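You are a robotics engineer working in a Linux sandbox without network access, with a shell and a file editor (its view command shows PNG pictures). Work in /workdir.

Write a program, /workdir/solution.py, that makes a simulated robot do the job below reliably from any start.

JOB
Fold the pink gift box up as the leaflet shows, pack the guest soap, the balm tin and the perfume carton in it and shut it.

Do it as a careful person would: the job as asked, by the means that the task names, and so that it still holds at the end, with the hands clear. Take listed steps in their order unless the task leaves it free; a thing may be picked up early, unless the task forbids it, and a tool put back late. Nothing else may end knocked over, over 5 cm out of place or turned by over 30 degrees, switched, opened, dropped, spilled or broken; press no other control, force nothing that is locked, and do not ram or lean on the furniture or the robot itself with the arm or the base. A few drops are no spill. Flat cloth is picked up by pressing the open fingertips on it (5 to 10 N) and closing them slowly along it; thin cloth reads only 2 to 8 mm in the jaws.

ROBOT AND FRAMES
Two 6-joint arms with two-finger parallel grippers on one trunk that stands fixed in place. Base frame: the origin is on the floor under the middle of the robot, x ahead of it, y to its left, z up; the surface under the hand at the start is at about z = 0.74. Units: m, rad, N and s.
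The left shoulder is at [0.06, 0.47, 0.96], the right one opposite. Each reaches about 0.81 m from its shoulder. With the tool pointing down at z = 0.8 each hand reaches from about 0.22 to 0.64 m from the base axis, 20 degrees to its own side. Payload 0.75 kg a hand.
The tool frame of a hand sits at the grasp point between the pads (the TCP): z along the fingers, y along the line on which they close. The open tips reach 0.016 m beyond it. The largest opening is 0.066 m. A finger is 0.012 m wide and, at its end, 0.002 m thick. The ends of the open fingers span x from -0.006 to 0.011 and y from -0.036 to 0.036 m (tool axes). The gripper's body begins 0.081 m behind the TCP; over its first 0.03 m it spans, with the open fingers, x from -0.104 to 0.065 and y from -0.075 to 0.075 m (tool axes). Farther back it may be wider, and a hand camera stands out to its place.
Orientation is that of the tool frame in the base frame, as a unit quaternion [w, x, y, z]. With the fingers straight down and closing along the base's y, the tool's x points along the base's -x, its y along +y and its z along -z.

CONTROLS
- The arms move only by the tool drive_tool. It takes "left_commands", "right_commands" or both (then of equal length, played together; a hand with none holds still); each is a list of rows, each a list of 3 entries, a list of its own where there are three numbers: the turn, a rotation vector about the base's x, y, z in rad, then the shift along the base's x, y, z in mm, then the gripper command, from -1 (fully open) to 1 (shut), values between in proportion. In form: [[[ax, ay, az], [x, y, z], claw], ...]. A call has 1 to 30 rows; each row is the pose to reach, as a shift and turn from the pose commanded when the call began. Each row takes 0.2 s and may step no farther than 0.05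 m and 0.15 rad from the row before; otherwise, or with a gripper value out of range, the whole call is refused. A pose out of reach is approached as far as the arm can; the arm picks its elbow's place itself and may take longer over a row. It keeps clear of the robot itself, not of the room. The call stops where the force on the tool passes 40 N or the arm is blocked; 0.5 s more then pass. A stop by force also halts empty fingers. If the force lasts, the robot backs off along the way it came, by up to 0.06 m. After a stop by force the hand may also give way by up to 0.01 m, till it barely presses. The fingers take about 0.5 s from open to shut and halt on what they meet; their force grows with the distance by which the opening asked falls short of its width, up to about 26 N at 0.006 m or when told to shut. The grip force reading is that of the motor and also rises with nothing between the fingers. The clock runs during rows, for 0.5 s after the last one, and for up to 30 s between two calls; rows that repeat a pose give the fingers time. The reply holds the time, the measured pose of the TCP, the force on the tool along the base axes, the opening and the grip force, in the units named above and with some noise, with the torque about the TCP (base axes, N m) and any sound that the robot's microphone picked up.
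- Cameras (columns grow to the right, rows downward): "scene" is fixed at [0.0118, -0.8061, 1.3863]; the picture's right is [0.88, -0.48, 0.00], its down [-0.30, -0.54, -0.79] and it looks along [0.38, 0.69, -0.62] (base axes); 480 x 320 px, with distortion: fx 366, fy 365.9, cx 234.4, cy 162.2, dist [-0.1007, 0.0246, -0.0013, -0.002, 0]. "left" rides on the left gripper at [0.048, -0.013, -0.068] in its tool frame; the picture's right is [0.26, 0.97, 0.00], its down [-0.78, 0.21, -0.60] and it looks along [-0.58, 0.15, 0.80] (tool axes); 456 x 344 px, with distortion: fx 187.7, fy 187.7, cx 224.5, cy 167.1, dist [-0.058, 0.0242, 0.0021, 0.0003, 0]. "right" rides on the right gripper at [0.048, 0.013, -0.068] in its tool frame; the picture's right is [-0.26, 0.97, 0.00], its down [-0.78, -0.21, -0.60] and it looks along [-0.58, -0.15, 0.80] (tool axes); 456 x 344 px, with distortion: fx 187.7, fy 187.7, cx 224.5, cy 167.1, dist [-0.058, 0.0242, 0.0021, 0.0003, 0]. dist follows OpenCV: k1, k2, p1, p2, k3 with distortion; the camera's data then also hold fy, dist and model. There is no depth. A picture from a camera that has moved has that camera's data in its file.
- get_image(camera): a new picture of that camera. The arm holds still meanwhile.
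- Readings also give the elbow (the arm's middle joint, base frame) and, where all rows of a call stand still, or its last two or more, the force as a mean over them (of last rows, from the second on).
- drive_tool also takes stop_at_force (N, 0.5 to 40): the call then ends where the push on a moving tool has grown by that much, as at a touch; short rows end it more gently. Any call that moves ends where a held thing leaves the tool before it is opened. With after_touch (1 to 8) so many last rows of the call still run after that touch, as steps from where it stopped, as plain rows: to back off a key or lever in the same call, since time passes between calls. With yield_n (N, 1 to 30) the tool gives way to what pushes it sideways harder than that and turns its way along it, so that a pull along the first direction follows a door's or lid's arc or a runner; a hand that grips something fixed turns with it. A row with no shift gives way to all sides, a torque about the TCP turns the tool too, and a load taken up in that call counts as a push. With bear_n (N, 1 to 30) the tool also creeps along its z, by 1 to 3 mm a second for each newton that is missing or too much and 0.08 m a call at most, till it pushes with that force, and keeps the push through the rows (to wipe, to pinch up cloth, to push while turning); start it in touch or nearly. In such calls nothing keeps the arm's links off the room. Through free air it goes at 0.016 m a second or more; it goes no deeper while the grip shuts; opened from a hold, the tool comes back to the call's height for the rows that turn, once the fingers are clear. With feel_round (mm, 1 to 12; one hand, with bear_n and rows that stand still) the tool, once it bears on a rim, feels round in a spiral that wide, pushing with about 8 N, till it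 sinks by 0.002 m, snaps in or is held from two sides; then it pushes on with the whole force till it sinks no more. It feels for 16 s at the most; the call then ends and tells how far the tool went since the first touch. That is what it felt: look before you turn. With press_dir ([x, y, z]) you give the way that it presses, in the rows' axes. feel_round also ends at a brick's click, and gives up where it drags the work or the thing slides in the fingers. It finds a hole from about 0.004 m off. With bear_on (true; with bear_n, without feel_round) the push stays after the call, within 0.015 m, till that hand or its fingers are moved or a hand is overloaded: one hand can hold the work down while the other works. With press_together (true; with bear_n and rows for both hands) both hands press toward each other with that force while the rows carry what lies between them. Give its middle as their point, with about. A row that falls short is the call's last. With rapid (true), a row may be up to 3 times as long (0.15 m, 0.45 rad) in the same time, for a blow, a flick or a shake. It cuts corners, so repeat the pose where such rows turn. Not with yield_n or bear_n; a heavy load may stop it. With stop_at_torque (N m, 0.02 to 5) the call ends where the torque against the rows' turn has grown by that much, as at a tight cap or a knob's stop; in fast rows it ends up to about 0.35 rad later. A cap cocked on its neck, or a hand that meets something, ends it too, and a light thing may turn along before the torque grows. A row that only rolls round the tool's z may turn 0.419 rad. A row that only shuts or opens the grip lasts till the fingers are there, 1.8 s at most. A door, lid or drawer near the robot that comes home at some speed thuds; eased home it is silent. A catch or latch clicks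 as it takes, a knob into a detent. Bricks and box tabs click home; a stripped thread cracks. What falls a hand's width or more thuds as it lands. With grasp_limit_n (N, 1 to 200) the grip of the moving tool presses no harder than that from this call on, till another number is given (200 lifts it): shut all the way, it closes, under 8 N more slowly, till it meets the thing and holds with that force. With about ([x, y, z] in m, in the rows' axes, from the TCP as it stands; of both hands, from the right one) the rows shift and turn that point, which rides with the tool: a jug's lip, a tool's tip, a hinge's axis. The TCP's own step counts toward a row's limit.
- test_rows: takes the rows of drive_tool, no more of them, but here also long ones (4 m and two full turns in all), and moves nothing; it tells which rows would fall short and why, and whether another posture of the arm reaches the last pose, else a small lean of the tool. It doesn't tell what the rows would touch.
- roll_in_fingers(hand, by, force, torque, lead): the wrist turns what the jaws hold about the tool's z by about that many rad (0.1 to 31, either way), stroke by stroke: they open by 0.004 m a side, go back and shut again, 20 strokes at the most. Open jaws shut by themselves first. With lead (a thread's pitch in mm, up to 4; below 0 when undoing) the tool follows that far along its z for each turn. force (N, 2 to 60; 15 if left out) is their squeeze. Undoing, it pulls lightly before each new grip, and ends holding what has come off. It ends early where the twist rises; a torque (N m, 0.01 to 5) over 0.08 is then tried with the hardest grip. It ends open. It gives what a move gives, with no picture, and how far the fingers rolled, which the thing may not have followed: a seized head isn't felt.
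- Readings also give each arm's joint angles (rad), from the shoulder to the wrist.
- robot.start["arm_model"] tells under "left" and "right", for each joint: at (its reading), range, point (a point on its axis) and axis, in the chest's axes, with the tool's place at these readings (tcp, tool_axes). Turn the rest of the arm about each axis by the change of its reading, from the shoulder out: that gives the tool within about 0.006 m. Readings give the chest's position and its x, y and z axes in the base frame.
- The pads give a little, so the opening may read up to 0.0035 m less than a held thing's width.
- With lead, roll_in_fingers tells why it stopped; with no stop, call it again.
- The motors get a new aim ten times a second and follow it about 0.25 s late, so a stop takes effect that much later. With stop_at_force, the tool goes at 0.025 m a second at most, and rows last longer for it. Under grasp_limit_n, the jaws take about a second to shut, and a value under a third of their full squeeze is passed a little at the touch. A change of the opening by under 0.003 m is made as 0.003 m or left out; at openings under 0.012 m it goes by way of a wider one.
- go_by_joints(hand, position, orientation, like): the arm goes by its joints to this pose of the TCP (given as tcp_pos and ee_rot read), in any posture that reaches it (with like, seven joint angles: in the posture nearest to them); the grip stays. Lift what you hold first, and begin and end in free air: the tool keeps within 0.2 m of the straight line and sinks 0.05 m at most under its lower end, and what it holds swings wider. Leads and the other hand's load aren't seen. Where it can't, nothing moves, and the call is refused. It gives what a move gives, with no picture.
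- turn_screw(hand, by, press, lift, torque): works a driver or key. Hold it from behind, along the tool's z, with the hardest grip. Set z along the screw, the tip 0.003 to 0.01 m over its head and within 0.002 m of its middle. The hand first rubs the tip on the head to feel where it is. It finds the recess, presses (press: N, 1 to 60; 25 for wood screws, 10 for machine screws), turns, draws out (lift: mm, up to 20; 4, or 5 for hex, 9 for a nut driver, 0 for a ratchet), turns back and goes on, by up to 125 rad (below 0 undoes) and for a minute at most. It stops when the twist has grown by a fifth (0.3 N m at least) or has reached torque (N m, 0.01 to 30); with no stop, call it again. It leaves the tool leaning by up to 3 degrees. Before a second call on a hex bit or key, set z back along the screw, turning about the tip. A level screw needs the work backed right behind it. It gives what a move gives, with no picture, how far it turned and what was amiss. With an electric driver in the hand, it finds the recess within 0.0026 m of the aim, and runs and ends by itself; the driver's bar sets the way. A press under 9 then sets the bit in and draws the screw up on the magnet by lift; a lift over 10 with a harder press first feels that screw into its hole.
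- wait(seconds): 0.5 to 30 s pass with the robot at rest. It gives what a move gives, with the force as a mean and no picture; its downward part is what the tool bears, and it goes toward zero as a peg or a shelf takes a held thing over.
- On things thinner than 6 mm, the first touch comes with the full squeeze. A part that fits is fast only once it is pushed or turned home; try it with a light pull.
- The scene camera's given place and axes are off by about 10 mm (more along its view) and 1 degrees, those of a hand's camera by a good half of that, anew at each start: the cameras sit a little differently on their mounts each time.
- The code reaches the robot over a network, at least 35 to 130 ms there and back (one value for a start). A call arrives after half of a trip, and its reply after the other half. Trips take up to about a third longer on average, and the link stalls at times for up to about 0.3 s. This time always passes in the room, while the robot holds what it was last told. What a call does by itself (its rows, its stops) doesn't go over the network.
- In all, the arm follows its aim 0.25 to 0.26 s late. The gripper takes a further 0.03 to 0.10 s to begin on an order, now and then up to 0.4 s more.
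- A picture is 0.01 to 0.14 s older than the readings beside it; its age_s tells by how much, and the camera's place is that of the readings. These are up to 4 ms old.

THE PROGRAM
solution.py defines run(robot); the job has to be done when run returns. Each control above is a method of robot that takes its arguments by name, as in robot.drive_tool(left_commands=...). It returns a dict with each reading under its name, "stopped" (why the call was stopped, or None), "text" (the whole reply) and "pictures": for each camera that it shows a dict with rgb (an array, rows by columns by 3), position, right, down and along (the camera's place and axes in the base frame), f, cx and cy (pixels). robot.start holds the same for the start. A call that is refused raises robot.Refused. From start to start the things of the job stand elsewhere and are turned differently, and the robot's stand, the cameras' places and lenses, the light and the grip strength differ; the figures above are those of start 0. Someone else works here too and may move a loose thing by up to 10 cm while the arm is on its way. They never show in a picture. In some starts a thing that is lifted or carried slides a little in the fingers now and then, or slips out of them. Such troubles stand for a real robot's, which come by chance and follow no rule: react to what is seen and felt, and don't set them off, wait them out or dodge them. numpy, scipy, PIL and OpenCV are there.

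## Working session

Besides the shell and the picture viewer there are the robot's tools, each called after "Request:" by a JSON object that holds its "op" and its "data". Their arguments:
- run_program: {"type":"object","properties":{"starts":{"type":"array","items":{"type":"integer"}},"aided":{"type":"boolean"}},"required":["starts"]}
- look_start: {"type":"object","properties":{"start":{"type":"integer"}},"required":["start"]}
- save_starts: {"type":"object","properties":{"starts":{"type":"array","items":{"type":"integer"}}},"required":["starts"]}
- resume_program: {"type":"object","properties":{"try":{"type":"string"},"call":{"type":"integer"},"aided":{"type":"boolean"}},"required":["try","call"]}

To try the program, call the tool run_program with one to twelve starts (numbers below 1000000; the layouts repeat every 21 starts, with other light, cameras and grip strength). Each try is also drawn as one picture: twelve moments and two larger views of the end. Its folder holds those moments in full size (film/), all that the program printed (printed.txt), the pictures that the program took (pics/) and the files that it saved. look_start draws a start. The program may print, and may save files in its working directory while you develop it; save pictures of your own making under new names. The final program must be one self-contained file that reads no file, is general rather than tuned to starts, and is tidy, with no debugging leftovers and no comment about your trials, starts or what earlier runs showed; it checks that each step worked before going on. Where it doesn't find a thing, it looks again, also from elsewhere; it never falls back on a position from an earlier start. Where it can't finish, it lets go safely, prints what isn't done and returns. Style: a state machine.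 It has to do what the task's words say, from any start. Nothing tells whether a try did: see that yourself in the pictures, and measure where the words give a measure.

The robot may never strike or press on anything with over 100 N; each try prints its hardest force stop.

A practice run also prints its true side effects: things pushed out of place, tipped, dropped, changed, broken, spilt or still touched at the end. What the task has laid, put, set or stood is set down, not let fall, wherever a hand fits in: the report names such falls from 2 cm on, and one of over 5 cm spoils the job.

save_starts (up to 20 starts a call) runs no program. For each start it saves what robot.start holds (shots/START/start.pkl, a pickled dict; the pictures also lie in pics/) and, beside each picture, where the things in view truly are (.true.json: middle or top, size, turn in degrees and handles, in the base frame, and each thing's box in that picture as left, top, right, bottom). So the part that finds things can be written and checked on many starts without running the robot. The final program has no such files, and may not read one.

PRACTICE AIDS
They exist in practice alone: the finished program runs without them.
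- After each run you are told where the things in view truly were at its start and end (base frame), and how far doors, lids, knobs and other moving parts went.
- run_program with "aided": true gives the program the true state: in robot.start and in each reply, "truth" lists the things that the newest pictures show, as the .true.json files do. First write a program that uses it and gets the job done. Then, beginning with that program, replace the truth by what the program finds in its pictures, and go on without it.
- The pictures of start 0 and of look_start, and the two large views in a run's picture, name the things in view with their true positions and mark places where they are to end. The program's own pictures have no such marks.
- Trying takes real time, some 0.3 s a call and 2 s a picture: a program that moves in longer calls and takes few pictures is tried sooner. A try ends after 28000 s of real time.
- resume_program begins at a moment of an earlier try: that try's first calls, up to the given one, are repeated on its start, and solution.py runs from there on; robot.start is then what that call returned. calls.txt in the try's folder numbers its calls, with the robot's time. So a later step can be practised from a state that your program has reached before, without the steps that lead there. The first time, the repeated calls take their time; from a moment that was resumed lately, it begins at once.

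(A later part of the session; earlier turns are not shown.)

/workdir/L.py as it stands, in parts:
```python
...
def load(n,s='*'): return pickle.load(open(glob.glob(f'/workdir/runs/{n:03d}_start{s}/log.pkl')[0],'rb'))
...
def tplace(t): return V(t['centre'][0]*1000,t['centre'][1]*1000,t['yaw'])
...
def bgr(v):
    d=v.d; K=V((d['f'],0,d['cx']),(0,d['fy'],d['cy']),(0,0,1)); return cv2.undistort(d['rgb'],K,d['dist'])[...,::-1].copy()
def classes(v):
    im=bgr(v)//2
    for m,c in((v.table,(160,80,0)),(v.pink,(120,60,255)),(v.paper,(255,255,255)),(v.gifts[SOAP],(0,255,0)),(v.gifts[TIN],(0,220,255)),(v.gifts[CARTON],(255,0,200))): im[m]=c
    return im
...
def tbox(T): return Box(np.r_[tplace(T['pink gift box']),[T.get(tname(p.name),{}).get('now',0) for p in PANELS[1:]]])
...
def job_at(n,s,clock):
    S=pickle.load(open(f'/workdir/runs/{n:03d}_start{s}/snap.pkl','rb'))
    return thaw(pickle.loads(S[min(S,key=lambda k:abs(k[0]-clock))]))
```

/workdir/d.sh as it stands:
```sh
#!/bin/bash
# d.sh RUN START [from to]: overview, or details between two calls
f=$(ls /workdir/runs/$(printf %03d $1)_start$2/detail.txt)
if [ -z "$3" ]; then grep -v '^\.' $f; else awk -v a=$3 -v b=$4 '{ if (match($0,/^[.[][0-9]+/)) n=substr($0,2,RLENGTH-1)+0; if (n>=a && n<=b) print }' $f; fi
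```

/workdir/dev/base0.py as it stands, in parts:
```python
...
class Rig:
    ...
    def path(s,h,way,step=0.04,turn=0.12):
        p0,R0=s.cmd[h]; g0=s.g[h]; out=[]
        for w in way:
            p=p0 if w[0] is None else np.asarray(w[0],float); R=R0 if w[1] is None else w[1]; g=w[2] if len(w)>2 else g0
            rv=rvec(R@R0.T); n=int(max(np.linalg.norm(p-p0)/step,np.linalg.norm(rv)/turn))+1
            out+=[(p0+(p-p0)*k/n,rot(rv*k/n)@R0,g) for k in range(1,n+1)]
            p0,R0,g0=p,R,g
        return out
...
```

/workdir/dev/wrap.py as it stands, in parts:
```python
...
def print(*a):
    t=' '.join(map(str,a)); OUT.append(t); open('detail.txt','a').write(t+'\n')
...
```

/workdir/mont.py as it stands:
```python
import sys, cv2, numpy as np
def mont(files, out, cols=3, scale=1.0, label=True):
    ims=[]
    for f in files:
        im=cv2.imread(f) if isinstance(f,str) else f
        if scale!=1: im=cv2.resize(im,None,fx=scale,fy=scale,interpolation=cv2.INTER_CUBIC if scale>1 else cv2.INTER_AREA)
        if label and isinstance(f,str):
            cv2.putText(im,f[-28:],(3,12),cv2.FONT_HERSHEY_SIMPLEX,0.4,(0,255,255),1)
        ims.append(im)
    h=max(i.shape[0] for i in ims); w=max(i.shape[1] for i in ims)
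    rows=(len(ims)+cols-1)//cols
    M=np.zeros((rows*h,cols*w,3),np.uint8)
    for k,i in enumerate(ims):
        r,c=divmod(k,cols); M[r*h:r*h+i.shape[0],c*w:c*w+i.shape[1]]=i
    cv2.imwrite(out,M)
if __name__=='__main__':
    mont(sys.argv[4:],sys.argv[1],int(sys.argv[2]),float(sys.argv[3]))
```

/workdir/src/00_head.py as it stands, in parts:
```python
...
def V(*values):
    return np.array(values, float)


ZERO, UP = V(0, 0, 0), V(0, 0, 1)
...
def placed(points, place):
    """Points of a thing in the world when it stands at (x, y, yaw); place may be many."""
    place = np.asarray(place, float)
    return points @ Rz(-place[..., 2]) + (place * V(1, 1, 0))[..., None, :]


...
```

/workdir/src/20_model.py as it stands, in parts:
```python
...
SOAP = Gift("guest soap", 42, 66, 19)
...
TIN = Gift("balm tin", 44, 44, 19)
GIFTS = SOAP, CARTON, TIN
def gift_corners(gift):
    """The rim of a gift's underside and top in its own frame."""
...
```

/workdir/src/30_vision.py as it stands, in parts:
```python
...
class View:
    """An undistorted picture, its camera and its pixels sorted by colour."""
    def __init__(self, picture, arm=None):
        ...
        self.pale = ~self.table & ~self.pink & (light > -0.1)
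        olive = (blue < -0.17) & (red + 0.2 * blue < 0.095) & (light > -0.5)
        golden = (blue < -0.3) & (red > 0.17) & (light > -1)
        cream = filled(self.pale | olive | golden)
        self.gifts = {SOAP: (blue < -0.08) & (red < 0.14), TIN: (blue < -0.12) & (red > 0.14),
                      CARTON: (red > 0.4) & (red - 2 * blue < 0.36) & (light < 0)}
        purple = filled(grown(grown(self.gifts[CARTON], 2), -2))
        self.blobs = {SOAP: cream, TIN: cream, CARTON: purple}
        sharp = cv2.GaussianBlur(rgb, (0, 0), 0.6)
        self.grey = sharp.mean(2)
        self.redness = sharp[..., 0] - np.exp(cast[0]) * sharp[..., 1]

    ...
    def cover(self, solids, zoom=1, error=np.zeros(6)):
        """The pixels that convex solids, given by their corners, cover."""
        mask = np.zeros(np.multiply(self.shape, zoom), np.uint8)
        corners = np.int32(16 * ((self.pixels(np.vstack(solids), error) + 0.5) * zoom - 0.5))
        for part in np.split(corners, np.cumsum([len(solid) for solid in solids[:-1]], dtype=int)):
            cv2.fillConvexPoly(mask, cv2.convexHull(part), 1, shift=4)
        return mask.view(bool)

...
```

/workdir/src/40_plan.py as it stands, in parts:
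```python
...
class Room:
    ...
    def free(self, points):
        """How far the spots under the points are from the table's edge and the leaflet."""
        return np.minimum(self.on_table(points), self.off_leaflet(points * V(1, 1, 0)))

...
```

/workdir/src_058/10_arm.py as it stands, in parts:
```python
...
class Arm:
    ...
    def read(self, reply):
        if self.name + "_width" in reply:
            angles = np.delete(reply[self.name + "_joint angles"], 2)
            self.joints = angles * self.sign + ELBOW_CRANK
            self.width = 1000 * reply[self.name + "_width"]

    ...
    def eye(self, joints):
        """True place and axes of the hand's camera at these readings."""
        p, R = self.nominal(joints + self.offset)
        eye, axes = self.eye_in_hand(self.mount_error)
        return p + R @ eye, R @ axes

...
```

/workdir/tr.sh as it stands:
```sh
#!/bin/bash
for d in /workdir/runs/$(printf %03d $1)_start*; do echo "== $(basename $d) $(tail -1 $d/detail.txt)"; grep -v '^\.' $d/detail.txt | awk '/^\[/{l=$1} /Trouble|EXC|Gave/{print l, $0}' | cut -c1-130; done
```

Request:
{"op": "run_program", "data": {"starts": [2,18,7,10,15,13,33,21,24], "aided": true}}

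```text
start 2: the program ran to its end; ended at 1004 s after 499 calls; force stops 0; side effects: none; picture: runs/062_start2/film.png
truly, at the start (base frame, m): pink gift box middle [0.441, 0.003, 0.741], turned 124.0 degrees; guest soap middle [0.304, 0.18, 0.749], turned -79.0 degrees; pink gift box inside top [0.44, 0.002, 0.743], turned 124.0 degrees; balm tin middle [0.49, 0.268, 0.749], turned 35.0 degrees; perfume carton middle [0.381, -0.351, 0.75], turned -114.0 degrees; pink gift box lid middle [0.317, -0.08, 0.741], turned to -0.0 degrees (shut 90.0, open 0.0); pink gift box lid flap middle [0.261, -0.118, 0.741], turned to 0.0 degrees (shut 90.0, open 0.0); pink gift box left lid wing middle [0.369, -0.162, 0.741], turned to 0.0 degrees (shut 90.0, open 0.0); pink gift box back wall middle [0.377, -0.04, 0.741], turned to -0.0 degrees (shut 90.0, open 0.0); pink gift box left back ear middle [0.437, -0.129, 0.741], turned to 0.0 degrees (shut 90.0, open 0.0); pink gift box right front ear middle [0.447, 0.136, 0.741], turned to -0.0 degrees (shut 90.0, open 0.0); pink gift box right side middle [0.381, 0.092, 0.741], turned to 0.0 degrees (shut 90.0, open 0.0); pink gift box right lid wing middle [0.261, -0.001, 0.741], turned to 0.0 degrees (shut 90.0, open 0.0); pink gift box right back ear middle [0.318, 0.049, 0.741], turned to 0.0 degrees (shut 90.0, open 0.0); pink gift box left side middle [0.501, -0.086, 0.741], turned to 0.0 degrees (shut 90.0, open 0.0); pink gift box front wall middle [0.505, 0.046, 0.741], turned to -0.0 degrees (shut 90.0, open 0.0)
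truly, at the end (base frame, m): pink gift box inside top [0.39, -0.02, 0.743], turned -2.0 degrees; pink gift box wall top middle [0.388, -0.076, 0.782], turned to 95.1 degrees (shut 90.0, open 0.0); pink gift box front wall middle [0.388, -0.079, 0.762], turned to 89.3 degrees (shut 90.0, open 0.0); pink gift box inner wall middle [0.388, -0.072, 0.762], turned to 83.9 degrees (shut 90.0, open 0.0); pink gift box back wall middle [0.392, 0.035, 0.762], turned to 87.2 degrees (shut 90.0, open 0.0); pink gift box left side middle [0.303, -0.019, 0.762], turned to 90.3 degrees (shut 90.0, open 0.0); pink gift box left lid wing middle [0.308, -0.014, 0.765], turned to 90.9 degrees (shut 90.0, open 0.0)
truly, parts that move: pink gift box lid turns from 90 (shut) to 0 (open) degrees: -0 at the start, -0.3 to 96.4 on the way, 96 at the end; pink gift box lid flap turns from 90 (shut) to 0 (open) degrees: 0 at the start, 0 to 120 on the way, 83.4 at the end; pink gift box left lid wing turns from 90 (shut) to 0 (open) degrees: 0 at the start, 0 to 172 on the way, 90.9 at the end; pink gift box back wall turns from 90 (shut) to 0 (open) degrees: -0 at the start, -0.7 to 91.1 on the way, 87.2 at the end; pink gift box left back ear turns from 90 (shut) to 0 (open) degrees: 0 at the start, -7.9 to 172 on the way, 90.2 at the end; pink gift box right front ear turns from 90 (shut) to 0 (open) degrees: -0 at the start, -5 to 136 on the way, 89.5 at the end; pink gift box right side turns from 90 (shut) to 0 (open) degrees: 0 at the start, 0 to 137.8 on the way, 90.7 at the end; pink gift box right lid wing turns from 90 (shut) to 0 (open) degrees: 0 at the start, 0 to 172 on the way, 90.6 at the end
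The box is folded, packed and shut.
calls 500 pics 152 cpu 15 clock 1004.4

start 18: the program ran to its end; ended at 1268 s after 654 calls; force stops 0; side effects: none; picture: runs/062_start18/film.png
truly, at the start (base frame, m): pink gift box middle [0.41, -0.023, 0.741], turned -156.0 degrees; guest soap middle [0.56, 0.323, 0.749], turned -13.0 degrees; pink gift box inside top [0.411, -0.025, 0.743], turned -156.0 degrees; balm tin middle [0.47, 0.217, 0.749], turned -72.0 degrees; perfume carton middle [0.404, -0.303, 0.75], turned -45.0 degrees; pink gift box right side middle [0.312, -0.067, 0.741], turned to 0.0 degrees (shut 90.0, open 0.0); pink gift box right back ear middle [0.344, -0.136, 0.741], turned to 0.0 degrees (shut 90.0, open 0.0); pink gift box back wall middle [0.442, -0.094, 0.741], turned to -0.0 degrees (shut 90.0, open 0.0); pink gift box right front ear middle [0.281, 0.005, 0.741], turned to -0.0 degrees (shut 90.0, open 0.0); pink gift box right lid wing middle [0.384, -0.201, 0.741], turned to 0.0 degrees (shut 90.0, open 0.0); pink gift box front wall middle [0.379, 0.048, 0.741], turned to -0.0 degrees (shut 90.0, open 0.0); pink gift box lid middle [0.471, -0.159, 0.741], turned to -0.0 degrees (shut 90.0, open 0.0); pink gift box wall top middle [0.369, 0.069, 0.741], turned to -0.0 degrees (shut 90.0, open 0.0); pink gift box inner wall middle [0.359, 0.091, 0.741], turned to 0.0 degrees (shut 90.0, open 0.0); pink gift box left side middle [0.508, 0.021, 0.741], turned to 0.0 degrees (shut 90.0, open 0.0); pink gift box left back ear middle [0.539, -0.049, 0.741], turned to 0.0 degrees (shut 90.0, open 0.0)
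truly, at the end (base frame, m): pink gift box middle [0.398, -0.008, 0.741], turned -1.0 degrees; guest soap middle [0.354, 0.0, 0.752], turned -2.0 degrees; pink gift box inside top [0.398, -0.006, 0.743], turned -1.0 degrees; balm tin middle [0.564, 0.443, 0.749], turned -36.0 degrees; perfume carton middle [0.443, -0.008, 0.753], turned -2.0 degrees; pink gift box lid flap middle [0.402, 0.174, 0.829], turned to 60.9 degrees (shut 90.0, open 0.0); pink gift box left lid wing middle [0.319, 0.126, 0.801], turned to 92.1 degrees (shut 90.0, open 0.0); pink gift box lid middle [0.401, 0.129, 0.787], turned to 0.0 degrees (shut 90.0, open 0.0); pink gift box right lid wing middle [0.482, 0.122, 0.801], turned to 90.9 degrees (shut 90.0, open 0.0); pink gift box wall top middle [0.397, -0.061, 0.783], turned to 88.4 degrees (shut 90.0, open 0.0); pink gift box front wall middle [0.397, -0.065, 0.762], turned to 89.3 degrees (shut 90.0, open 0.0); pink gift box left back ear middle [0.335, 0.046, 0.762], turned to 91.9 degrees (shut 90.0, open 0.0); pink gift box inner wall middle [0.397, -0.057, 0.763], turned to 90.6 degrees (shut 90.0, open 0.0); pink gift box back wall middle [0.4, 0.067, 0.752], turned to 29.7 degrees (shut 90.0, open 0.0)
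truly, parts that move: pink gift box right side turns from 90 (shut) to 0 (open) degrees: 0 at the start, 0 to 139.3 on the way, 91.5 at the end; pink gift box right back ear turns from 90 (shut) to 0 (open) degrees: 0 at the start, -7.4 to 172 on the way, 94.6 at the end; pink gift box back wall turns from 90 (shut) to 0 (open) degrees: -0 at the start, -0.9 to 76.5 on the way, 29.7 at the end; pink gift box right front ear turns from 90 (shut) to 0 (open) degrees: -0 at the start, -7.4 to 143 on the way, 89.5 at the end; pink gift box right lid wing turns from 90 (shut) to 0 (open) degrees: 0 at the start, 0 to 172 on the way, 90.9 at the end; pink gift box front wall turns from 90 (shut) to 0 (open) degrees: -0 at the start, -0.2 to 90.5 on the way, 89.3 at the end; pink gift box lid turns from 90 (shut) to 0 (open) degrees: -0 at the start, -0.5 to 7.8 on the way, 0 at the end; pink gift box wall top turns from 90 (shut) to 0 (open) degrees: -0 at the start, -0 to 134.3 on the way, 88.4 at the end
Gave up: 7 tries failed at packing the balm tin. Not done: packing the balm tin, shutting the lid.
calls 655 pics 236 cpu 17 clock 1267.5

start 7: the program ran to its end; ended at 954 s after 471 calls; force stops 0; side effects: none; picture: runs/062_start7/film.png
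truly, at the start (base frame, m): pink gift box middle [0.358, -0.003, 0.741], turned -103.0 degrees; guest soap middle [0.497, 0.285, 0.749], turned 79.0 degrees; pink gift box inside top [0.36, -0.003, 0.743], turned -103.0 degrees; balm tin middle [0.397, 0.256, 0.749], turned 164.0 degrees; perfume carton middle [0.477, -0.241, 0.75], turned -8.0 degrees; pink gift box right side middle [0.335, -0.108, 0.741], turned to 0.0 degrees (shut 90.0, open 0.0); pink gift box right back ear middle [0.41, -0.124, 0.741], turned to 0.0 degrees (shut 90.0, open 0.0); pink gift box right front ear middle [0.258, -0.09, 0.741], turned to -0.0 degrees (shut 90.0, open 0.0); pink gift box back wall middle [0.434, -0.02, 0.741], turned to -0.0 degrees (shut 90.0, open 0.0); pink gift box front wall middle [0.283, 0.014, 0.741], turned to -0.0 degrees (shut 90.0, open 0.0); pink gift box wall top middle [0.26, 0.019, 0.741], turned to -0.0 degrees (shut 90.0, open 0.0); pink gift box right lid wing middle [0.485, -0.13, 0.741], turned to 0.0 degrees (shut 90.0, open 0.0); pink gift box inner wall middle [0.237, 0.024, 0.741], turned to 0.0 degrees (shut 90.0, open 0.0); pink gift box lid middle [0.504, -0.035, 0.741], turned to -0.0 degrees (shut 90.0, open 0.0); pink gift box left side middle [0.382, 0.102, 0.741], turned to 0.0 degrees (shut 90.0, open 0.0); pink gift box left back ear middle [0.456, 0.085, 0.741], turned to 0.0 degrees (shut 90.0, open 0.0)
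truly, at the end (base frame, m): pink gift box inside top [0.377, -0.004, 0.743], turned -2.0 degrees; pink gift box wall top middle [0.375, -0.059, 0.782], turned to 95.0 degrees (shut 90.0, open 0.0); pink gift box front wall middle [0.375, -0.062, 0.762], turned to 89.3 degrees (shut 90.0, open 0.0); pink gift box inner wall middle [0.375, -0.055, 0.762], turned to 84.0 degrees (shut 90.0, open 0.0); pink gift box back wall middle [0.378, 0.052, 0.762], turned to 87.2 degrees (shut 90.0, open 0.0); pink gift box lid flap middle [0.375, -0.051, 0.76], turned to 82.9 degrees (shut 90.0, open 0.0)
truly, parts that move: pink gift box right side turns from 90 (shut) to 0 (open) degrees: 0 at the start, 0 to 138.9 on the way, 89.8 at the end; pink gift box right back ear turns from 90 (shut) to 0 (open) degrees: 0 at the start, -6.9 to 172 on the way, 89.3 at the end; pink gift box right front ear turns from 90 (shut) to 0 (open) degrees: -0 at the start, -6.9 to 145.7 on the way, 89.5 at the end; pink gift box back wall turns from 90 (shut) to 0 (open) degrees: -0 at the start, -0.7 to 90.7 on the way, 87.2 at the end; pink gift box front wall turns from 90 (shut) to 0 (open) degrees: -0 at the start, -0.1 to 90.6 on the way, 89.3 at the end; pink gift box wall top turns from 90 (shut) to 0 (open) degrees: -0 at the start, -0 to 137.3 on the way, 95 at the end; pink gift box right lid wing turns from 90 (shut) to 0 (open) degrees: 0 at the start, 0 to 172 on the way, 90.9 at the end; pink gift box inner wall turns from 90 (shut) to 0 (open) degrees: 0 at the start, 0 to 106.6 on the way, 84 at the end
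The box is folded, packed and shut.
calls 472 pics 140 cpu 14 clock 953.9

start 10: the program ran to its end; ended at 967 s after 474 calls; force stops 0; side effects: none; picture: runs/062_start10/film.png
truly, at the start (base frame, m): pink gift box middle [0.381, 0.038, 0.741], turned -75.0 degrees; guest soap middle [0.328, 0.26, 0.749], turned -46.0 degrees; pink gift box inside top [0.382, 0.038, 0.743], turned -75.0 degrees; balm tin middle [0.474, 0.261, 0.749], turned -102.0 degrees; perfume carton middle [0.353, -0.164, 0.75], turned -97.0 degrees; pink gift box right front ear middle [0.332, -0.086, 0.741], turned to -0.0 degrees (shut 90.0, open 0.0); pink gift box right side middle [0.408, -0.066, 0.741], turned to 0.0 degrees (shut 90.0, open 0.0); pink gift box front wall middle [0.306, 0.018, 0.741], turned to -0.0 degrees (shut 90.0, open 0.0); pink gift box wall top middle [0.283, 0.012, 0.741], turned to -0.0 degrees (shut 90.0, open 0.0); pink gift box inner wall middle [0.26, 0.006, 0.741], turned to 0.0 degrees (shut 90.0, open 0.0); pink gift box right back ear middle [0.482, -0.046, 0.741], turned to 0.0 degrees (shut 90.0, open 0.0); pink gift box back wall middle [0.455, 0.057, 0.741], turned to -0.0 degrees (shut 90.0, open 0.0); pink gift box left front ear middle [0.277, 0.121, 0.741], turned to -0.0 degrees (shut 90.0, open 0.0); pink gift box left side middle [0.353, 0.141, 0.741], turned to 0.0 degrees (shut 90.0, open 0.0); pink gift box right lid wing middle [0.552, -0.017, 0.741], turned to 0.0 degrees (shut 90.0, open 0.0); pink gift box lid middle [0.525, 0.076, 0.741], turned to -0.0 degrees (shut 90.0, open 0.0)
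truly, at the end (base frame, m): pink gift box inside top [0.371, 0.001, 0.743], turned -1.0 degrees; pink gift box wall top middle [0.371, -0.054, 0.782], turned to 94.1 degrees (shut 90.0, open 0.0); pink gift box front wall middle [0.371, -0.057, 0.762], turned to 89.3 degrees (shut 90.0, open 0.0); pink gift box inner wall middle [0.371, -0.05, 0.762], turned to 84.9 degrees (shut 90.0, open 0.0); pink gift box back wall middle [0.372, 0.057, 0.762], turned to 87.1 degrees (shut 90.0, open 0.0)
truly, parts that move: pink gift box right front ear turns from 90 (shut) to 0 (open) degrees: -0 at the start, -7 to 145.4 on the way, 89.5 at the end; pink gift box right side turns from 90 (shut) to 0 (open) degrees: 0 at the start, 0 to 139 on the way, 89.8 at the end; pink gift box front wall turns from 90 (shut) to 0 (open) degrees: -0 at the start, -0.1 to 90.5 on the way, 89.3 at the end; pink gift box wall top turns from 90 (shut) to 0 (open) degrees: -0 at the start, -0 to 140 on the way, 94.1 at the end; pink gift box inner wall turns from 90 (shut) to 0 (open) degrees: 0 at the start, -1.1 to 107.6 on the way, 84.9 at the end; pink gift box right back ear turns from 90 (shut) to 0 (open) degrees: 0 at the start, -7 to 172 on the way, 89.3 at the end; pink gift box back wall turns from 90 (shut) to 0 (open) degrees: -0 at the start, -0.8 to 90.7 on the way, 87.1 at the end; pink gift box left front ear turns from 90 (shut) to 0 (open) degrees: -0 at the start, -6.4 to 144.8 on the way, 89.5 at the end
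The box is folded, packed and shut.
calls 475 pics 141 cpu 14 clock 967.3

start 15: the program ran to its end; ended at 1005 s after 502 calls; force stops 0; side effects: none; picture: runs/062_start15/film.png
truly, at the start (base frame, m): pink gift box middle [0.321, 0.021, 0.741], turned -122.0 degrees; guest soap middle [0.553, 0.141, 0.749], turned 117.0 degrees; pink gift box inside top [0.323, 0.02, 0.743], turned -122.0 degrees; balm tin middle [0.454, 0.204, 0.749], turned -22.0 degrees; perfume carton middle [0.463, -0.25, 0.75], turned -110.0 degrees; pink gift box left front ear middle [0.311, 0.154, 0.741], turned to -0.0 degrees (shut 90.0, open 0.0); pink gift box right back ear middle [0.33, -0.11, 0.741], turned to 0.0 degrees (shut 90.0, open 0.0); pink gift box left side middle [0.378, 0.112, 0.741], turned to 0.0 degrees (shut 90.0, open 0.0); pink gift box right side middle [0.265, -0.07, 0.741], turned to 0.0 degrees (shut 90.0, open 0.0); pink gift box back wall middle [0.387, -0.019, 0.741], turned to -0.0 degrees (shut 90.0, open 0.0); pink gift box right lid wing middle [0.4, -0.141, 0.741], turned to 0.0 degrees (shut 90.0, open 0.0); pink gift box lid middle [0.448, -0.057, 0.741], turned to -0.0 degrees (shut 90.0, open 0.0); pink gift box left back ear middle [0.443, 0.072, 0.741], turned to 0.0 degrees (shut 90.0, open 0.0); pink gift box right front ear middle [0.198, -0.028, 0.741], turned to -0.0 degrees (shut 90.0, open 0.0); pink gift box front wall middle [0.256, 0.062, 0.741], turned to -0.0 degrees (shut 90.0, open 0.0); pink gift box wall top middle [0.235, 0.075, 0.741], turned to -0.0 degrees (shut 90.0, open 0.0)
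truly, at the end (base frame, m): pink gift box middle [0.375, -0.005, 0.742], turned -3.0 degrees; pink gift box inside top [0.375, -0.004, 0.743], turned -3.0 degrees; pink gift box wall top middle [0.373, -0.059, 0.782], turned to 95.0 degrees (shut 90.0, open 0.0); pink gift box front wall middle [0.372, -0.062, 0.762], turned to 89.3 degrees (shut 90.0, open 0.0); pink gift box inner wall middle [0.373, -0.055, 0.762], turned to 84.0 degrees (shut 90.0, open 0.0); pink gift box back wall middle [0.378, 0.052, 0.762], turned to 87.2 degrees (shut 90.0, open 0.0); pink gift box lid flap middle [0.373, -0.05, 0.76], turned to 83.0 degrees (shut 90.0, open 0.0)
truly, parts that move: pink gift box left front ear turns from 90 (shut) to 0 (open) degrees: -0 at the start, -5 to 143.1 on the way, 89.5 at the end; pink gift box right back ear turns from 90 (shut) to 0 (open) degrees: 0 at the start, -5.9 to 172 on the way, 89.3 at the end; pink gift box left side turns from 90 (shut) to 0 (open) degrees: 0 at the start, 0 to 137.8 on the way, 89.8 at the end; pink gift box right side turns from 90 (shut) to 0 (open) degrees: 0 at the start, 0 to 137.8 on the way, 89.8 at the end; pink gift box back wall turns from 90 (shut) to 0 (open) degrees: -0 at the start, -0.7 to 90.7 on the way, 87.2 at the end; pink gift box right lid wing turns from 90 (shut) to 0 (open) degrees: 0 at the start, 0 to 172 on the way, 90.4 at the end; pink gift box lid turns from 90 (shut) to 0 (open) degrees: -0 at the start, -0.4 to 96.4 on the way, 96.4 at the end; pink gift box left back ear turns from 90 (shut) to 0 (open) degrees: 0 at the start, -5 to 172 on the way, 89.4 at the end
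The box is folded, packed and shut.
calls 503 pics 146 cpu 14 clock 1004.6

start 13: the program ran to its end; ended at 1015 s after 497 calls; force stops 0; side effects: none; picture: runs/062_start13/film.png
truly, at the start (base frame, m): pink gift box middle [0.314, -0.008, 0.741], turned -85.0 degrees; guest soap middle [0.447, 0.28, 0.749], turned -50.0 degrees; pink gift box inside top [0.316, -0.008, 0.743], turned -85.0 degrees; balm tin middle [0.615, 0.125, 0.749], turned 126.0 degrees; perfume carton middle [0.336, -0.278, 0.75], turned -123.0 degrees; pink gift box right side middle [0.323, -0.114, 0.741], turned to 0.0 degrees (shut 90.0, open 0.0); pink gift box right back ear middle [0.399, -0.108, 0.741], turned to 0.0 degrees (shut 90.0, open 0.0); pink gift box right front ear middle [0.245, -0.121, 0.741], turned to -0.0 degrees (shut 90.0, open 0.0); pink gift box left side middle [0.305, 0.099, 0.741], turned to 0.0 degrees (shut 90.0, open 0.0); pink gift box right lid wing middle [0.473, -0.091, 0.741], turned to 0.0 degrees (shut 90.0, open 0.0); pink gift box back wall middle [0.391, -0.001, 0.741], turned to -0.0 degrees (shut 90.0, open 0.0); pink gift box left back ear middle [0.381, 0.105, 0.741], turned to 0.0 degrees (shut 90.0, open 0.0); pink gift box front wall middle [0.237, -0.014, 0.741], turned to -0.0 degrees (shut 90.0, open 0.0); pink gift box wall top middle [0.213, -0.016, 0.741], turned to -0.0 degrees (shut 90.0, open 0.0); pink gift box left front ear middle [0.226, 0.092, 0.741], turned to -0.0 degrees (shut 90.0, open 0.0); pink gift box inner wall middle [0.19, -0.018, 0.741], turned to -0.0 degrees (shut 90.0, open 0.0)
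truly, at the end (base frame, m): pink gift box inside top [0.41, -0.011, 0.743], turned 0.0 degrees; pink gift box wall top middle [0.409, -0.066, 0.782], turned to 95.0 degrees (shut 90.0, open 0.0); pink gift box front wall middle [0.409, -0.07, 0.762], turned to 89.3 degrees (shut 90.0, open 0.0); pink gift box inner wall middle [0.409, -0.062, 0.762], turned to 84.0 degrees (shut 90.0, open 0.0); pink gift box back wall middle [0.41, 0.045, 0.762], turned to 87.2 degrees (shut 90.0, open 0.0); pink gift box left side middle [0.323, -0.012, 0.762], turned to 89.8 degrees (shut 90.0, open 0.0); pink gift box left lid wing middle [0.328, -0.007, 0.765], turned to 91.8 degrees (shut 90.0, open 0.0)
truly, parts that move: pink gift box right side turns from 90 (shut) to 0 (open) degrees: 0 at the start, 0 to 137.9 on the way, 89.8 at the end; pink gift box right back ear turns from 90 (shut) to 0 (open) degrees: 0 at the start, -4.9 to 172 on the way, 89.5 at the end; pink gift box right front ear turns from 90 (shut) to 0 (open) degrees: -0 at the start, -5 to 141.4 on the way, 89.5 at the end; pink gift box left side turns from 90 (shut) to 0 (open) degrees: 0 at the start, 0 to 139.5 on the way, 89.8 at the end; pink gift box right lid wing turns from 90 (shut) to 0 (open) degrees: 0 at the start, 0 to 172 on the way, 90.7 at the end; pink gift box back wall turns from 90 (shut) to 0 (open) degrees: -0 at the start, -0.7 to 90.7 on the way, 87.2 at the end; pink gift box left back ear turns from 90 (shut) to 0 (open) degrees: 0 at the start, -7.9 to 172 on the way, 89.3 at the end; pink gift box front wall turns from 90 (shut) to 0 (open) degrees: -0 at the start, -0.1 to 90.6 on the way, 89.3 at the end
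The box is folded, packed and shut.
calls 498 pics 148 cpu 15 clock 1015.4

start 33: the program ran to its end; ended at 1015 s after 492 calls; force stops 0; side effects: none; picture: runs/062_start33/film.png
truly, at the start (base frame, m): pink gift box middle [0.299, -0.116, 0.741], turned -103.0 degrees; guest soap middle [0.307, 0.126, 0.749], turned -177.0 degrees; pink gift box inside top [0.3, -0.116, 0.743], turned -103.0 degrees; balm tin middle [0.4, 0.122, 0.749], turned -118.0 degrees; perfume carton middle [0.282, -0.335, 0.75], turned 27.0 degrees; gift box leaflet middle [0.613, -0.26, 0.873], turned -113.0 degrees; pink gift box right lid wing middle [0.424, -0.245, 0.741], turned to 0.0 degrees (shut 90.0, open 0.0); pink gift box left side middle [0.323, -0.011, 0.741], turned to 0.0 degrees (shut 90.0, open 0.0); pink gift box left front ear middle [0.246, 0.007, 0.741], turned to -0.0 degrees (shut 90.0, open 0.0); pink gift box left back ear middle [0.398, -0.029, 0.741], turned to 0.0 degrees (shut 90.0, open 0.0); pink gift box right back ear middle [0.348, -0.237, 0.741], turned to 0.0 degrees (shut 90.0, open 0.0); pink gift box lid middle [0.444, -0.15, 0.741], turned to -0.0 degrees (shut 90.0, open 0.0); pink gift box lid flap middle [0.51, -0.166, 0.741], turned to 0.0 degrees (shut 90.0, open 0.0); pink gift box left lid wing middle [0.468, -0.056, 0.741], turned to 0.0 degrees (shut 90.0, open 0.0); pink gift box right side middle [0.274, -0.22, 0.741], turned to 0.0 degrees (shut 90.0, open 0.0); pink gift box back wall middle [0.374, -0.133, 0.741], turned to -0.0 degrees (shut 90.0, open 0.0)
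truly, at the end (base frame, m): pink gift box inside top [0.383, -0.003, 0.743], turned -1.0 degrees; gift box leaflet middle [0.613, -0.26, 0.873], turned -113.0 degrees; pink gift box wall top middle [0.382, -0.058, 0.782], turned to 94.3 degrees (shut 90.0, open 0.0); pink gift box front wall middle [0.382, -0.061, 0.762], turned to 89.3 degrees (shut 90.0, open 0.0); pink gift box inner wall middle [0.382, -0.054, 0.762], turned to 84.7 degrees (shut 90.0, open 0.0); pink gift box lid flap middle [0.382, -0.05, 0.761], turned to 83.4 degrees (shut 90.0, open 0.0); pink gift box back wall middle [0.383, 0.053, 0.762], turned to 87.2 degrees (shut 90.0, open 0.0); pink gift box left side middle [0.296, -0.003, 0.762], turned to 89.8 degrees (shut 90.0, open 0.0)
truly, parts that move: pink gift box right lid wing turns from 90 (shut) to 0 (open) degrees: 0 at the start, 0 to 172 on the way, 90.1 at the end; pink gift box left side turns from 90 (shut) to 0 (open) degrees: 0 at the start, 0 to 138.9 on the way, 89.8 at the end; pink gift box left front ear turns from 90 (shut) to 0 (open) degrees: -0 at the start, -6.9 to 144.8 on the way, 89.5 at the end; pink gift box left back ear turns from 90 (shut) to 0 (open) degrees: 0 at the start, -6.9 to 172 on the way, 89.3 at the end; pink gift box right back ear turns from 90 (shut) to 0 (open) degrees: 0 at the start, -6.5 to 172 on the way, 89.3 at the end; pink gift box lid turns from 90 (shut) to 0 (open) degrees: -0 at the start, -0.5 to 95.9 on the way, 95.9 at the end; pink gift box lid flap turns from 90 (shut) to 0 (open) degrees: 0 at the start, 0 to 130.7 on the way, 83.4 at the end; pink gift box left lid wing turns from 90 (shut) to 0 (open) degrees: 0 at the start, 0 to 172 on the way, 90.6 at the end
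The box is folded, packed and shut.
calls 493 pics 150 cpu 15 clock 1015.3

start 21: the program ran to its end; ended at 999 s after 475 calls; force stops 0; side effects: none; picture: runs/062_start21/film.png
truly, at the start (base frame, m): pink gift box middle [0.307, -0.2, 0.741], turned -121.0 degrees; guest soap middle [0.366, 0.072, 0.749], turned 176.0 degrees; pink gift box inside top [0.308, -0.201, 0.743], turned -121.0 degrees; balm tin middle [0.474, -0.029, 0.749], turned 88.0 degrees; perfume carton middle [0.24, -0.457, 0.75], turned -96.0 degrees; pink gift box left front ear middle [0.294, -0.068, 0.741], turned to -0.0 degrees (shut 90.0, open 0.0); pink gift box left side middle [0.362, -0.108, 0.741], turned to 0.0 degrees (shut 90.0, open 0.0); pink gift box right back ear middle [0.317, -0.331, 0.741], turned to 0.0 degrees (shut 90.0, open 0.0); pink gift box right lid wing middle [0.387, -0.361, 0.741], turned to 0.0 degrees (shut 90.0, open 0.0); pink gift box left back ear middle [0.427, -0.147, 0.741], turned to 0.0 degrees (shut 90.0, open 0.0); pink gift box right side middle [0.252, -0.292, 0.741], turned to 0.0 degrees (shut 90.0, open 0.0); pink gift box front wall middle [0.24, -0.16, 0.741], turned to -0.0 degrees (shut 90.0, open 0.0); pink gift box wall top middle [0.22, -0.148, 0.741], turned to -0.0 degrees (shut 90.0, open 0.0); pink gift box inner wall middle [0.2, -0.136, 0.741], turned to 0.0 degrees (shut 90.0, open 0.0); pink gift box back wall middle [0.373, -0.239, 0.741], turned to -0.0 degrees (shut 90.0, open 0.0); pink gift box lid middle [0.435, -0.276, 0.741], turned to -0.0 degrees (shut 90.0, open 0.0)
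truly, at the end (base frame, m): pink gift box inside top [0.38, 0.001, 0.743], turned 0.0 degrees; pink gift box wall top middle [0.38, -0.054, 0.782], turned to 95.0 degrees (shut 90.0, open 0.0); pink gift box front wall middle [0.38, -0.057, 0.762], turned to 89.3 degrees (shut 90.0, open 0.0); pink gift box inner wall middle [0.38, -0.05, 0.762], turned to 84.0 degrees (shut 90.0, open 0.0); pink gift box back wall middle [0.38, 0.057, 0.762], turned to 87.2 degrees (shut 90.0, open 0.0); pink gift box lid flap middle [0.38, -0.045, 0.761], turned to 83.4 degrees (shut 90.0, open 0.0); gift box leaflet middle [0.665, -0.313, 0.873], turned -99.0 degrees
truly, parts that move: pink gift box left front ear turns from 90 (shut) to 0 (open) degrees: -0 at the start, -4.6 to 145.9 on the way, 89.5 at the end; pink gift box left side turns from 90 (shut) to 0 (open) degrees: 0 at the start, 0 to 137.6 on the way, 89.9 at the end; pink gift box right back ear turns from 90 (shut) to 0 (open) degrees: 0 at the start, -5.1 to 172 on the way, 89.3 at the end; pink gift box right lid wing turns from 90 (shut) to 0 (open) degrees: 0 at the start, 0 to 172 on the way, 91.5 at the end; pink gift box left back ear turns from 90 (shut) to 0 (open) degrees: 0 at the start, -4.6 to 172 on the way, 89.3 at the end; pink gift box right side turns from 90 (shut) to 0 (open) degrees: 0 at the start, 0 to 137.9 on the way, 90.2 at the end; pink gift box front wall turns from 90 (shut) to 0 (open) degrees: -0 at the start, -0.1 to 90.6 on the way, 89.3 at the end; pink gift box wall top turns from 90 (shut) to 0 (open) degrees: -0 at the start, -0 to 140 on the way, 95 at the end
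The box is folded, packed and shut.
calls 476 pics 141 cpu 14 clock 998.5

start 24: the program ran to its end; ended at 966 s after 479 calls; force stops 0; side effects: none; picture: runs/062_start24/film.png
truly, at the start (base frame, m): pink gift box middle [0.411, -0.049, 0.741], turned 107.0 degrees; guest soap middle [0.396, 0.135, 0.749], turned -68.0 degrees; pink gift box inside top [0.41, -0.05, 0.743], turned 107.0 degrees; balm tin middle [0.52, 0.209, 0.749], turned 92.0 degrees; perfume carton middle [0.378, -0.267, 0.75], turned -158.0 degrees; pink gift box left lid wing middle [0.296, -0.187, 0.741], turned to 0.0 degrees (shut 90.0, open 0.0); pink gift box back wall middle [0.338, -0.073, 0.741], turned to -0.0 degrees (shut 90.0, open 0.0); pink gift box left back ear middle [0.371, -0.174, 0.741], turned to 0.0 degrees (shut 90.0, open 0.0); pink gift box lid middle [0.269, -0.094, 0.741], turned to -0.0 degrees (shut 90.0, open 0.0); pink gift box lid flap middle [0.205, -0.114, 0.741], turned to 0.0 degrees (shut 90.0, open 0.0); pink gift box left side middle [0.444, -0.152, 0.741], turned to 0.0 degrees (shut 90.0, open 0.0); pink gift box right lid wing middle [0.238, -0.003, 0.741], turned to 0.0 degrees (shut 90.0, open 0.0); pink gift box right back ear middle [0.306, 0.03, 0.741], turned to 0.0 degrees (shut 90.0, open 0.0); pink gift box right side middle [0.379, 0.053, 0.741], turned to 0.0 degrees (shut 90.0, open 0.0); pink gift box front wall middle [0.485, -0.026, 0.741], turned to -0.0 degrees (shut 90.0, open 0.0); pink gift box left front ear middle [0.519, -0.128, 0.741], turned to -0.0 degrees (shut 90.0, open 0.0)
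truly, at the end (base frame, m): pink gift box inside top [0.392, -0.021, 0.743], turned 0.0 degrees; pink gift box wall top middle [0.392, -0.077, 0.782], turned to 95.1 degrees (shut 90.0, open 0.0); pink gift box front wall middle [0.392, -0.08, 0.762], turned to 89.3 degrees (shut 90.0, open 0.0); pink gift box inner wall middle [0.392, -0.073, 0.762], turned to 83.9 degrees (shut 90.0, open 0.0); pink gift box left side middle [0.306, -0.022, 0.762], turned to 89.8 degrees (shut 90.0, open 0.0); pink gift box left lid wing middle [0.31, -0.017, 0.765], turned to 90.4 degrees (shut 90.0, open 0.0); pink gift box back wall middle [0.393, 0.035, 0.762], turned to 87.2 degrees (shut 90.0, open 0.0); pink gift box lid middle [0.392, -0.016, 0.78], turned to 96.1 degrees (shut 90.0, open 0.0)
truly, parts that move: pink gift box left lid wing turns from 90 (shut) to 0 (open) degrees: 0 at the start, 0 to 172 on the way, 90.4 at the end; pink gift box back wall turns from 90 (shut) to 0 (open) degrees: -0 at the start, -0.7 to 90.7 on the way, 87.2 at the end; pink gift box left back ear turns from 90 (shut) to 0 (open) degrees: 0 at the start, -6.4 to 172 on the way, 89.3 at the end; pink gift box lid turns from 90 (shut) to 0 (open) degrees: -0 at the start, -0.2 to 96.4 on the way, 96.1 at the end; pink gift box lid flap turns from 90 (shut) to 0 (open) degrees: 0 at the start, 0 to 121.4 on the way, 83.3 at the end; pink gift box left side turns from 90 (shut) to 0 (open) degrees: 0 at the start, 0 to 138.6 on the way, 89.8 at the end; pink gift box right lid wing turns from 90 (shut) to 0 (open) degrees: 0 at the start, 0 to 172 on the way, 90.6 at the end; pink gift box right back ear turns from 90 (shut) to 0 (open) degrees: 0 at the start, -5.8 to 172 on the way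, 89.3 at the end
The box is folded, packed and shut.
calls 480 pics 143 cpu 14 clock 965.9
```

```bash
cd /workdir; ./tr.sh 62; ./d.sh 62 18 | grep -n -E "GIFT balm|pack|Trouble" | cut -c1-120 | head -50
```

```text
== 062_start10 calls 475 pics 141 cpu 14 clock 967.3
== 062_start13 calls 498 pics 148 cpu 15 clock 1015.4
[373] Trouble at 'flap': the edge of the flap slipped off the finger
== 062_start15 calls 503 pics 146 cpu 14 clock 1004.6
[32] Trouble at 'clear': the guest soap isn't in the fingers
== 062_start18 calls 655 pics 236 cpu 17 clock 1267.5
[455] Trouble at 'pack': the balm tin isn't where it was seen
[483] Trouble at 'pack': the balm tin isn't where it was seen
[511] Trouble at 'pack': the balm tin isn't where it was seen
[539] Trouble at 'pack': the balm tin isn't where it was seen
[567] Trouble at 'pack': the balm tin isn't where it was seen
[595] Trouble at 'pack': the balm tin isn't where it was seen
[623] Trouble at 'pack': the balm tin isn't where it was seen
[651] Gave up: 7 tries failed at packing the balm tin. Not done: packing the balm tin, shutting the lid.
== 062_start2 calls 500 pics 152 cpu 15 clock 1004.4
== 062_start21 calls 476 pics 141 cpu 14 clock 998.5
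== 062_start24 calls 480 pics 143 cpu 14 clock 965.9
== 062_start33 calls 493 pics 150 cpu 15 clock 1015.3
[42] Trouble at 'clear': the guest soap isn't in the fingers
== 062_start7 calls 472 pics 140 cpu 14 clock 953.9
5:  GIFT balm tin [465.9 214.5   8. ] [-4.1 -2.5 80. ]
7:  GIFT balm tin [469.3 216.2  -1. ] [-0.7 -0.8 71. ]
8:  GIFT balm tin None 
9:  GIFT balm tin [560.5 441.8  32. ] [-3.5 -1.2 68. ]
54:  GIFT balm tin [554.2 436.9  21.5] [-9.8 -6.1 57.5]
71:  GIFT balm tin [557.  436.5  18.5] [-7.  -6.5 54.5]
91:  GIFT balm tin [555.3 438.6   6.5] [-8.7 -4.4 42.5]
103:[425] 884.7 pack
106:[440] 916.4 pack
109:[455] 944.9 pack
110:  GIFT balm tin None 
111:  GIFT balm tin [557.6 437.7  12.5] [-6.4 -5.3 48.5]
112:  GIFT balm tin None 
113:  GIFT balm tin [554.7 437.7   5. ] [-9.3 -5.3 41. ]
114:  GIFT balm tin None 
115:  GIFT balm tin [556.7 438.9  11. ] [-7.3 -4.1 47. ]
116:  GIFT balm tin None 
117:  GIFT balm tin [555.7 436.1  18.5] [-8.3 -6.9 54.5]
118:Trouble at 'pack': the balm tin isn't where it was seen
121:[483] 990.1 pack
122:  GIFT balm tin None 
123:  GIFT balm tin [557.2 438.6   6.5] [-6.8 -4.4 42.5]
124:  GIFT balm tin None 
125:  GIFT balm tin [555.3 438.7   2. ] [-8.7 -4.3 38. ]
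126:  GIFT balm tin None 
127:  GIFT balm tin [555.7 436.2   6.5] [-8.3 -6.8 42.5]
128:  GIFT balm tin None 
129:  GIFT balm tin [555.9 437.9  11. ] [-8.1 -5.1 47. ]
130:Trouble at 'pack': the balm tin isn't where it was seen
133:[511] 1035.2 pack
134:  GIFT balm tin None 
135:  GIFT balm tin [554.1 437.6  -2.5] [-9.9 -5.4 33.5]
136:  GIFT balm tin None 
137:  GIFT balm tin [556.1 438.3  23.8] [-7.9 -4.7 59.8]
138:  GIFT balm tin None 
139:  GIFT balm tin [557.5 438.7   3.5] [-6.5 -4.3 39.5]
140:  GIFT balm tin None 
141:  GIFT balm tin [556.8 438.5  36.5] [-7.2 -4.5 72.5]
142:Trouble at 'pack': the balm tin isn't where it was seen
145:[539] 1079.9 pack
146:  GIFT balm tin None 
147:  GIFT balm tin [555.4 438.2  13.2] [-8.6 -4.8 49.2]
148:  GIFT balm tin None 
149:  GIFT balm tin [557.5 438.    0.5] [-6.5 -5.  36.5]
150:  GIFT balm tin None 
151:  GIFT balm tin [556.9 435.7  -2.5] [-7.1 -7.3 33.5]
152:  GIFT balm tin None 
153:  GIFT balm tin [555.4 438.7 -10. ] [-8.6 -4.3 26. ]
154:Trouble at 'pack': the balm tin isn't where it was seen
157:[567] 1124.7 pack
```

```bash
cd /workdir && ./d.sh 62 18 455 460 | cut -c1-100; cat > t.py <<'E'
from L import *
L=load(62,18); j=job_at(62,18,944.9)
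for i in range(455,460):
    for a in j.arms: a.read(L[i]['r'])
    if L[i]['tool']=='get_image': break
d=L[i]['r']['pictures']['left']; v=View(d,j.left); v.d=d
print(i,j.gifts[TIN],j.room.free(j.gifts[TIN]))
count, labels, stats, middles = cv2.connectedComponentsWithStats(np.uint8(v.blobs[TIN]))
own = np.bincount(labels[v.gifts[TIN]], minlength=count); o2=np.bincount(labels[v.gifts[SOAP]], minlength=count)
for s,m,o,p in zip(stats,middles,own,o2): print(s,m,o,p)
cv2.imwrite('v.png',np.hstack([bgr(v),classes(v) if 0 else np.dstack([v.blobs[TIN],v.gifts[SOAP],v.gifts[TIN]]).astype(np.uint8)*255]))
E
python3 t.py
```

```text
[455] 944.9 pack
.455 rest:1427 r[-109.6 -334.6 307.8] e[-1.7 -0.5 4.1] w65.7 l[-130.1 348.9 310. ] e[-1.5 1.9 5.6] w
.456 pick:1552 l[156.7 454.6 78.3] e[-2. -0.4 0.6] w65.7 |
  GIFT balm tin None 
.458 find_gifts:1519 r[-119.7 -334.5 304.9] e[-1.3 -0.7 5.1] w65.7 l[-140.7 347.1 305.8] e[-1.6 1. 5
  GIFT balm tin [557.6 437.7  12.5] [-6.4 -5.3 48.5]
457 [560.5 441.8  32. ] 166.50439526480235
[     0      0    456    344 122182] [225.2 146. ] 6391 5015
[ 187   52   64   71 3551] [219.   87.6] 1417 1857
[429 157  27  48 655] [446.  177.9] 655 0
[ 365  173   91   84 4360] [419.3 216.1] 43 47
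[   42   187   258   157 22617] [177.7 292.7] 2126 2731
[ 321  241  101  103 3363] [374.4 309.8] 7 19
[  0 243  17  18 136] [  5.8 249.6] 12 124
```

View /workdir/v.png

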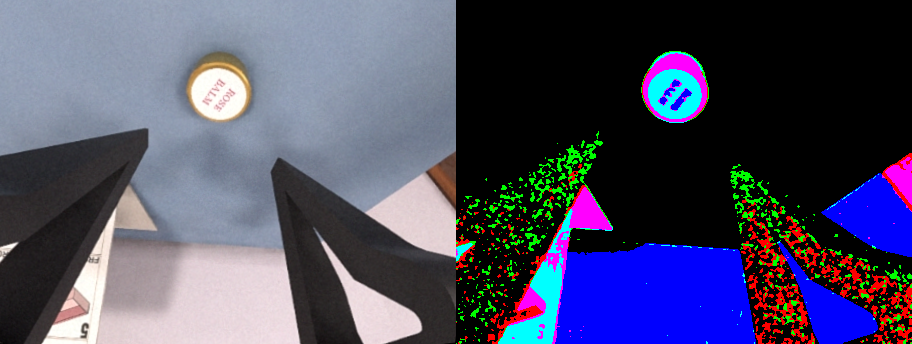

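```bash
cd /workdir && cat > gd.py <<'E'
from L import *
D=[]
for d in sorted(glob.glob('runs/05[678]_start*')+glob.glob('runs/062_start*')):
    if not os.path.exists(d+'/snap.pkl'): continue
    n,s=int(d[5:8]),d.split('start')[1]
    try: L=load(n,s); j=job_at(n,s,600)
    except Exception as e: print(d,e); continue
    seen=set()
    for i,l in enumerate(L[1:],1):
        for a in j.arms: a.read(l['r'])
        if l['tool']!='get_image' or l['k']['camera']=='scene': continue
        arm=j.left if l['k']['camera']=='left' else j.right
        p=l['r']['pictures'][arm.name]; eye,axes=arm.eye(arm.joints)
        names={t['name']:t for t in l['r'].get('truth') or []}
        G={}
        for g in GIFTS:
            if g.name in names:
                c=(tplace(names[g.name])*V(1,1,0)+10*UP-eye)@axes; px=c[:2]/c[2]*p['f']+V(p['cx'],p['cy'])
                if c[2]>0 and 20<px[0]<436 and 20<px[1]<324 and norm(c)<520: G[g.name]=(tplace(names[g.name]),px,norm(c),names[g.name]['centre'][2])
        key=(arm.name,tuple((eye/25).round()),tuple((k,tuple((v[0][:2]/20).round())) for k,v in G.items()))
        if G and key not in seen:
            seen.add(key); D.append(dict(run=d[5:],i=i,pic=p,eye=eye,axes=axes,G=G,room=(j.room.table,j.room.leaflet),box=tbox(l['truth']).values))
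pickle.dump(D,open('gifts.pkl','wb')); print(len(D))
E
time python3 gd.py; ls -la gifts.pkl
cat > t.py <<'E'
from L import *
D=pickle.load(open('gifts.pkl','rb'))
ims={SOAP:[],TIN:[]}; done=set()
for e in D:
    for g in (SOAP,TIN):
        if g.name in e['G'] and e['G'][g.name][2]<200 and (e['run'][4:],g) not in done:
            done.add((e['run'][4:],g)); v=View(e['pic']); v.d=e['pic']
            ims[g].append(cv2.resize(cv2.getRectSubPix(bgr(v),(120,120),tuple(map(float,e['G'][g.name][1]))),(80,80),interpolation=cv2.INTER_AREA))
a=ims[SOAP]+ims[TIN]; a+=[a[0]*0]*(-len(a)%12)
cv2.imwrite('v.png',np.vstack([np.hstack(a[i:i+12]) for i in range(0,len(a),12)]))
E
python3 t.py
```

```text
2602
-rw-r--r-- 1 agent agent 1227327980 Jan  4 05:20 gifts.pkl
real	0m8.545s
user	0m3.911s
sys	0m4.081s
```

View /workdir/v.png

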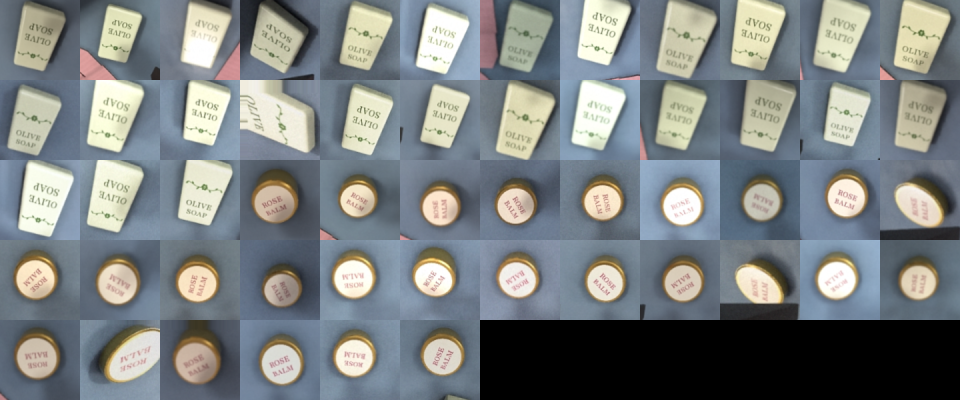

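```bash
cd /workdir && cat > t.py <<'E'
from L import *
src=open('src/30_vision.py').read().replace("        sharp = cv2","        self.ch=red,blue,light\n        sharp = cv2"); exec(src)
D=pickle.load(open('gifts.pkl','rb'))
F={g:[] for g in GIFTS}
for k,e in enumerate(D):
    v=View(e['pic']); v.eye,v.axes=e['eye'],e['axes']; red,blue,light=v.ch
    for g in GIFTS:
        if g.name in e['G']:
            pl,px,dist,z=e['G'][g.name]
            lab=cv2.connectedComponents(np.uint8(v.blobs[g]))[1]; m=v.cover([placed(gift_corners(g),pl)]); c=np.bincount(lab[m]); c[0]=0
            b=lab==c.argmax(); r=b.sum()/m.sum()
            if c.max() and 0.75<r<1.4 and z<0.756:
                F[g].append([k,dist,v.gifts[g][b].mean(),((blue<-0.3)&(red>0.17))[b].mean(),((blue<-0.35)&(red>0.22))[b].mean(),((blue<-0.25)&(red>0.22))[b].mean(),(red<0.17)[b].mean(),((red<0.17)&(blue<-0.05))[b].mean(), np.median(red[b])])
np.set_printoptions(precision=2)
for g,f in F.items():
    f=np.array(f); print(g.name,len(f)); print(np.percentile(f[:,1:],(0,0.5,2,50,98,99.5,100),axis=0))
pickle.dump({g.name:f for g,f in F.items()},open('gf.pkl','wb'))
E
time python3 t.py
```

```text
guest soap 743
[[136.66   0.27   0.     0.     0.     0.4    0.4    0.04]
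 [141.79   0.48   0.     0.     0.     0.58   0.58   0.07]
 [144.61   0.54   0.     0.     0.     0.67   0.67   0.08]
 [329.21   1.     0.     0.     0.     1.     1.     0.11]
 [512.21   1.     0.13   0.1    0.14   1.     1.     0.13]
 [518.56   1.     0.17   0.12   0.18   1.     1.     0.14]
 [519.49   1.     0.2    0.15   0.22   1.     1.     0.17]]
perfume carton 542
[[140.17   0.76   0.     0.     0.     0.     0.     0.41]
 [143.26   0.87   0.     0.     0.     0.     0.     0.56]
 [147.87   0.88   0.     0.     0.     0.     0.     0.57]
 [368.68   0.95   0.     0.     0.     0.     0.     0.67]
 [510.09   0.98   0.01   0.01   0.01   0.     0.     0.91]
 [518.16   0.99   0.01   0.01   0.02   0.     0.     0.98]
 [519.65   1.     0.02   0.01   0.02   0.     0.     1.  ]]
balm tin 716
[[138.41   0.23   0.     0.     0.     0.     0.     0.07]
 [142.66   0.29   0.02   0.     0.01   0.     0.     0.09]
 [145.2    0.36   0.12   0.02   0.03   0.     0.     0.11]
 [396.84   0.9    0.36   0.22   0.26   0.23   0.23   0.2 ]
 [514.98   1.     0.58   0.44   0.5    0.78   0.78   0.25]
 [518.17   1.     0.59   0.47   0.53   0.83   0.83   0.25]
 [519.85   1.     0.63   0.48   0.56   0.88   0.88   0.27]]
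real	0m27.728s
user	0m27.824s
sys	0m4.635s
```

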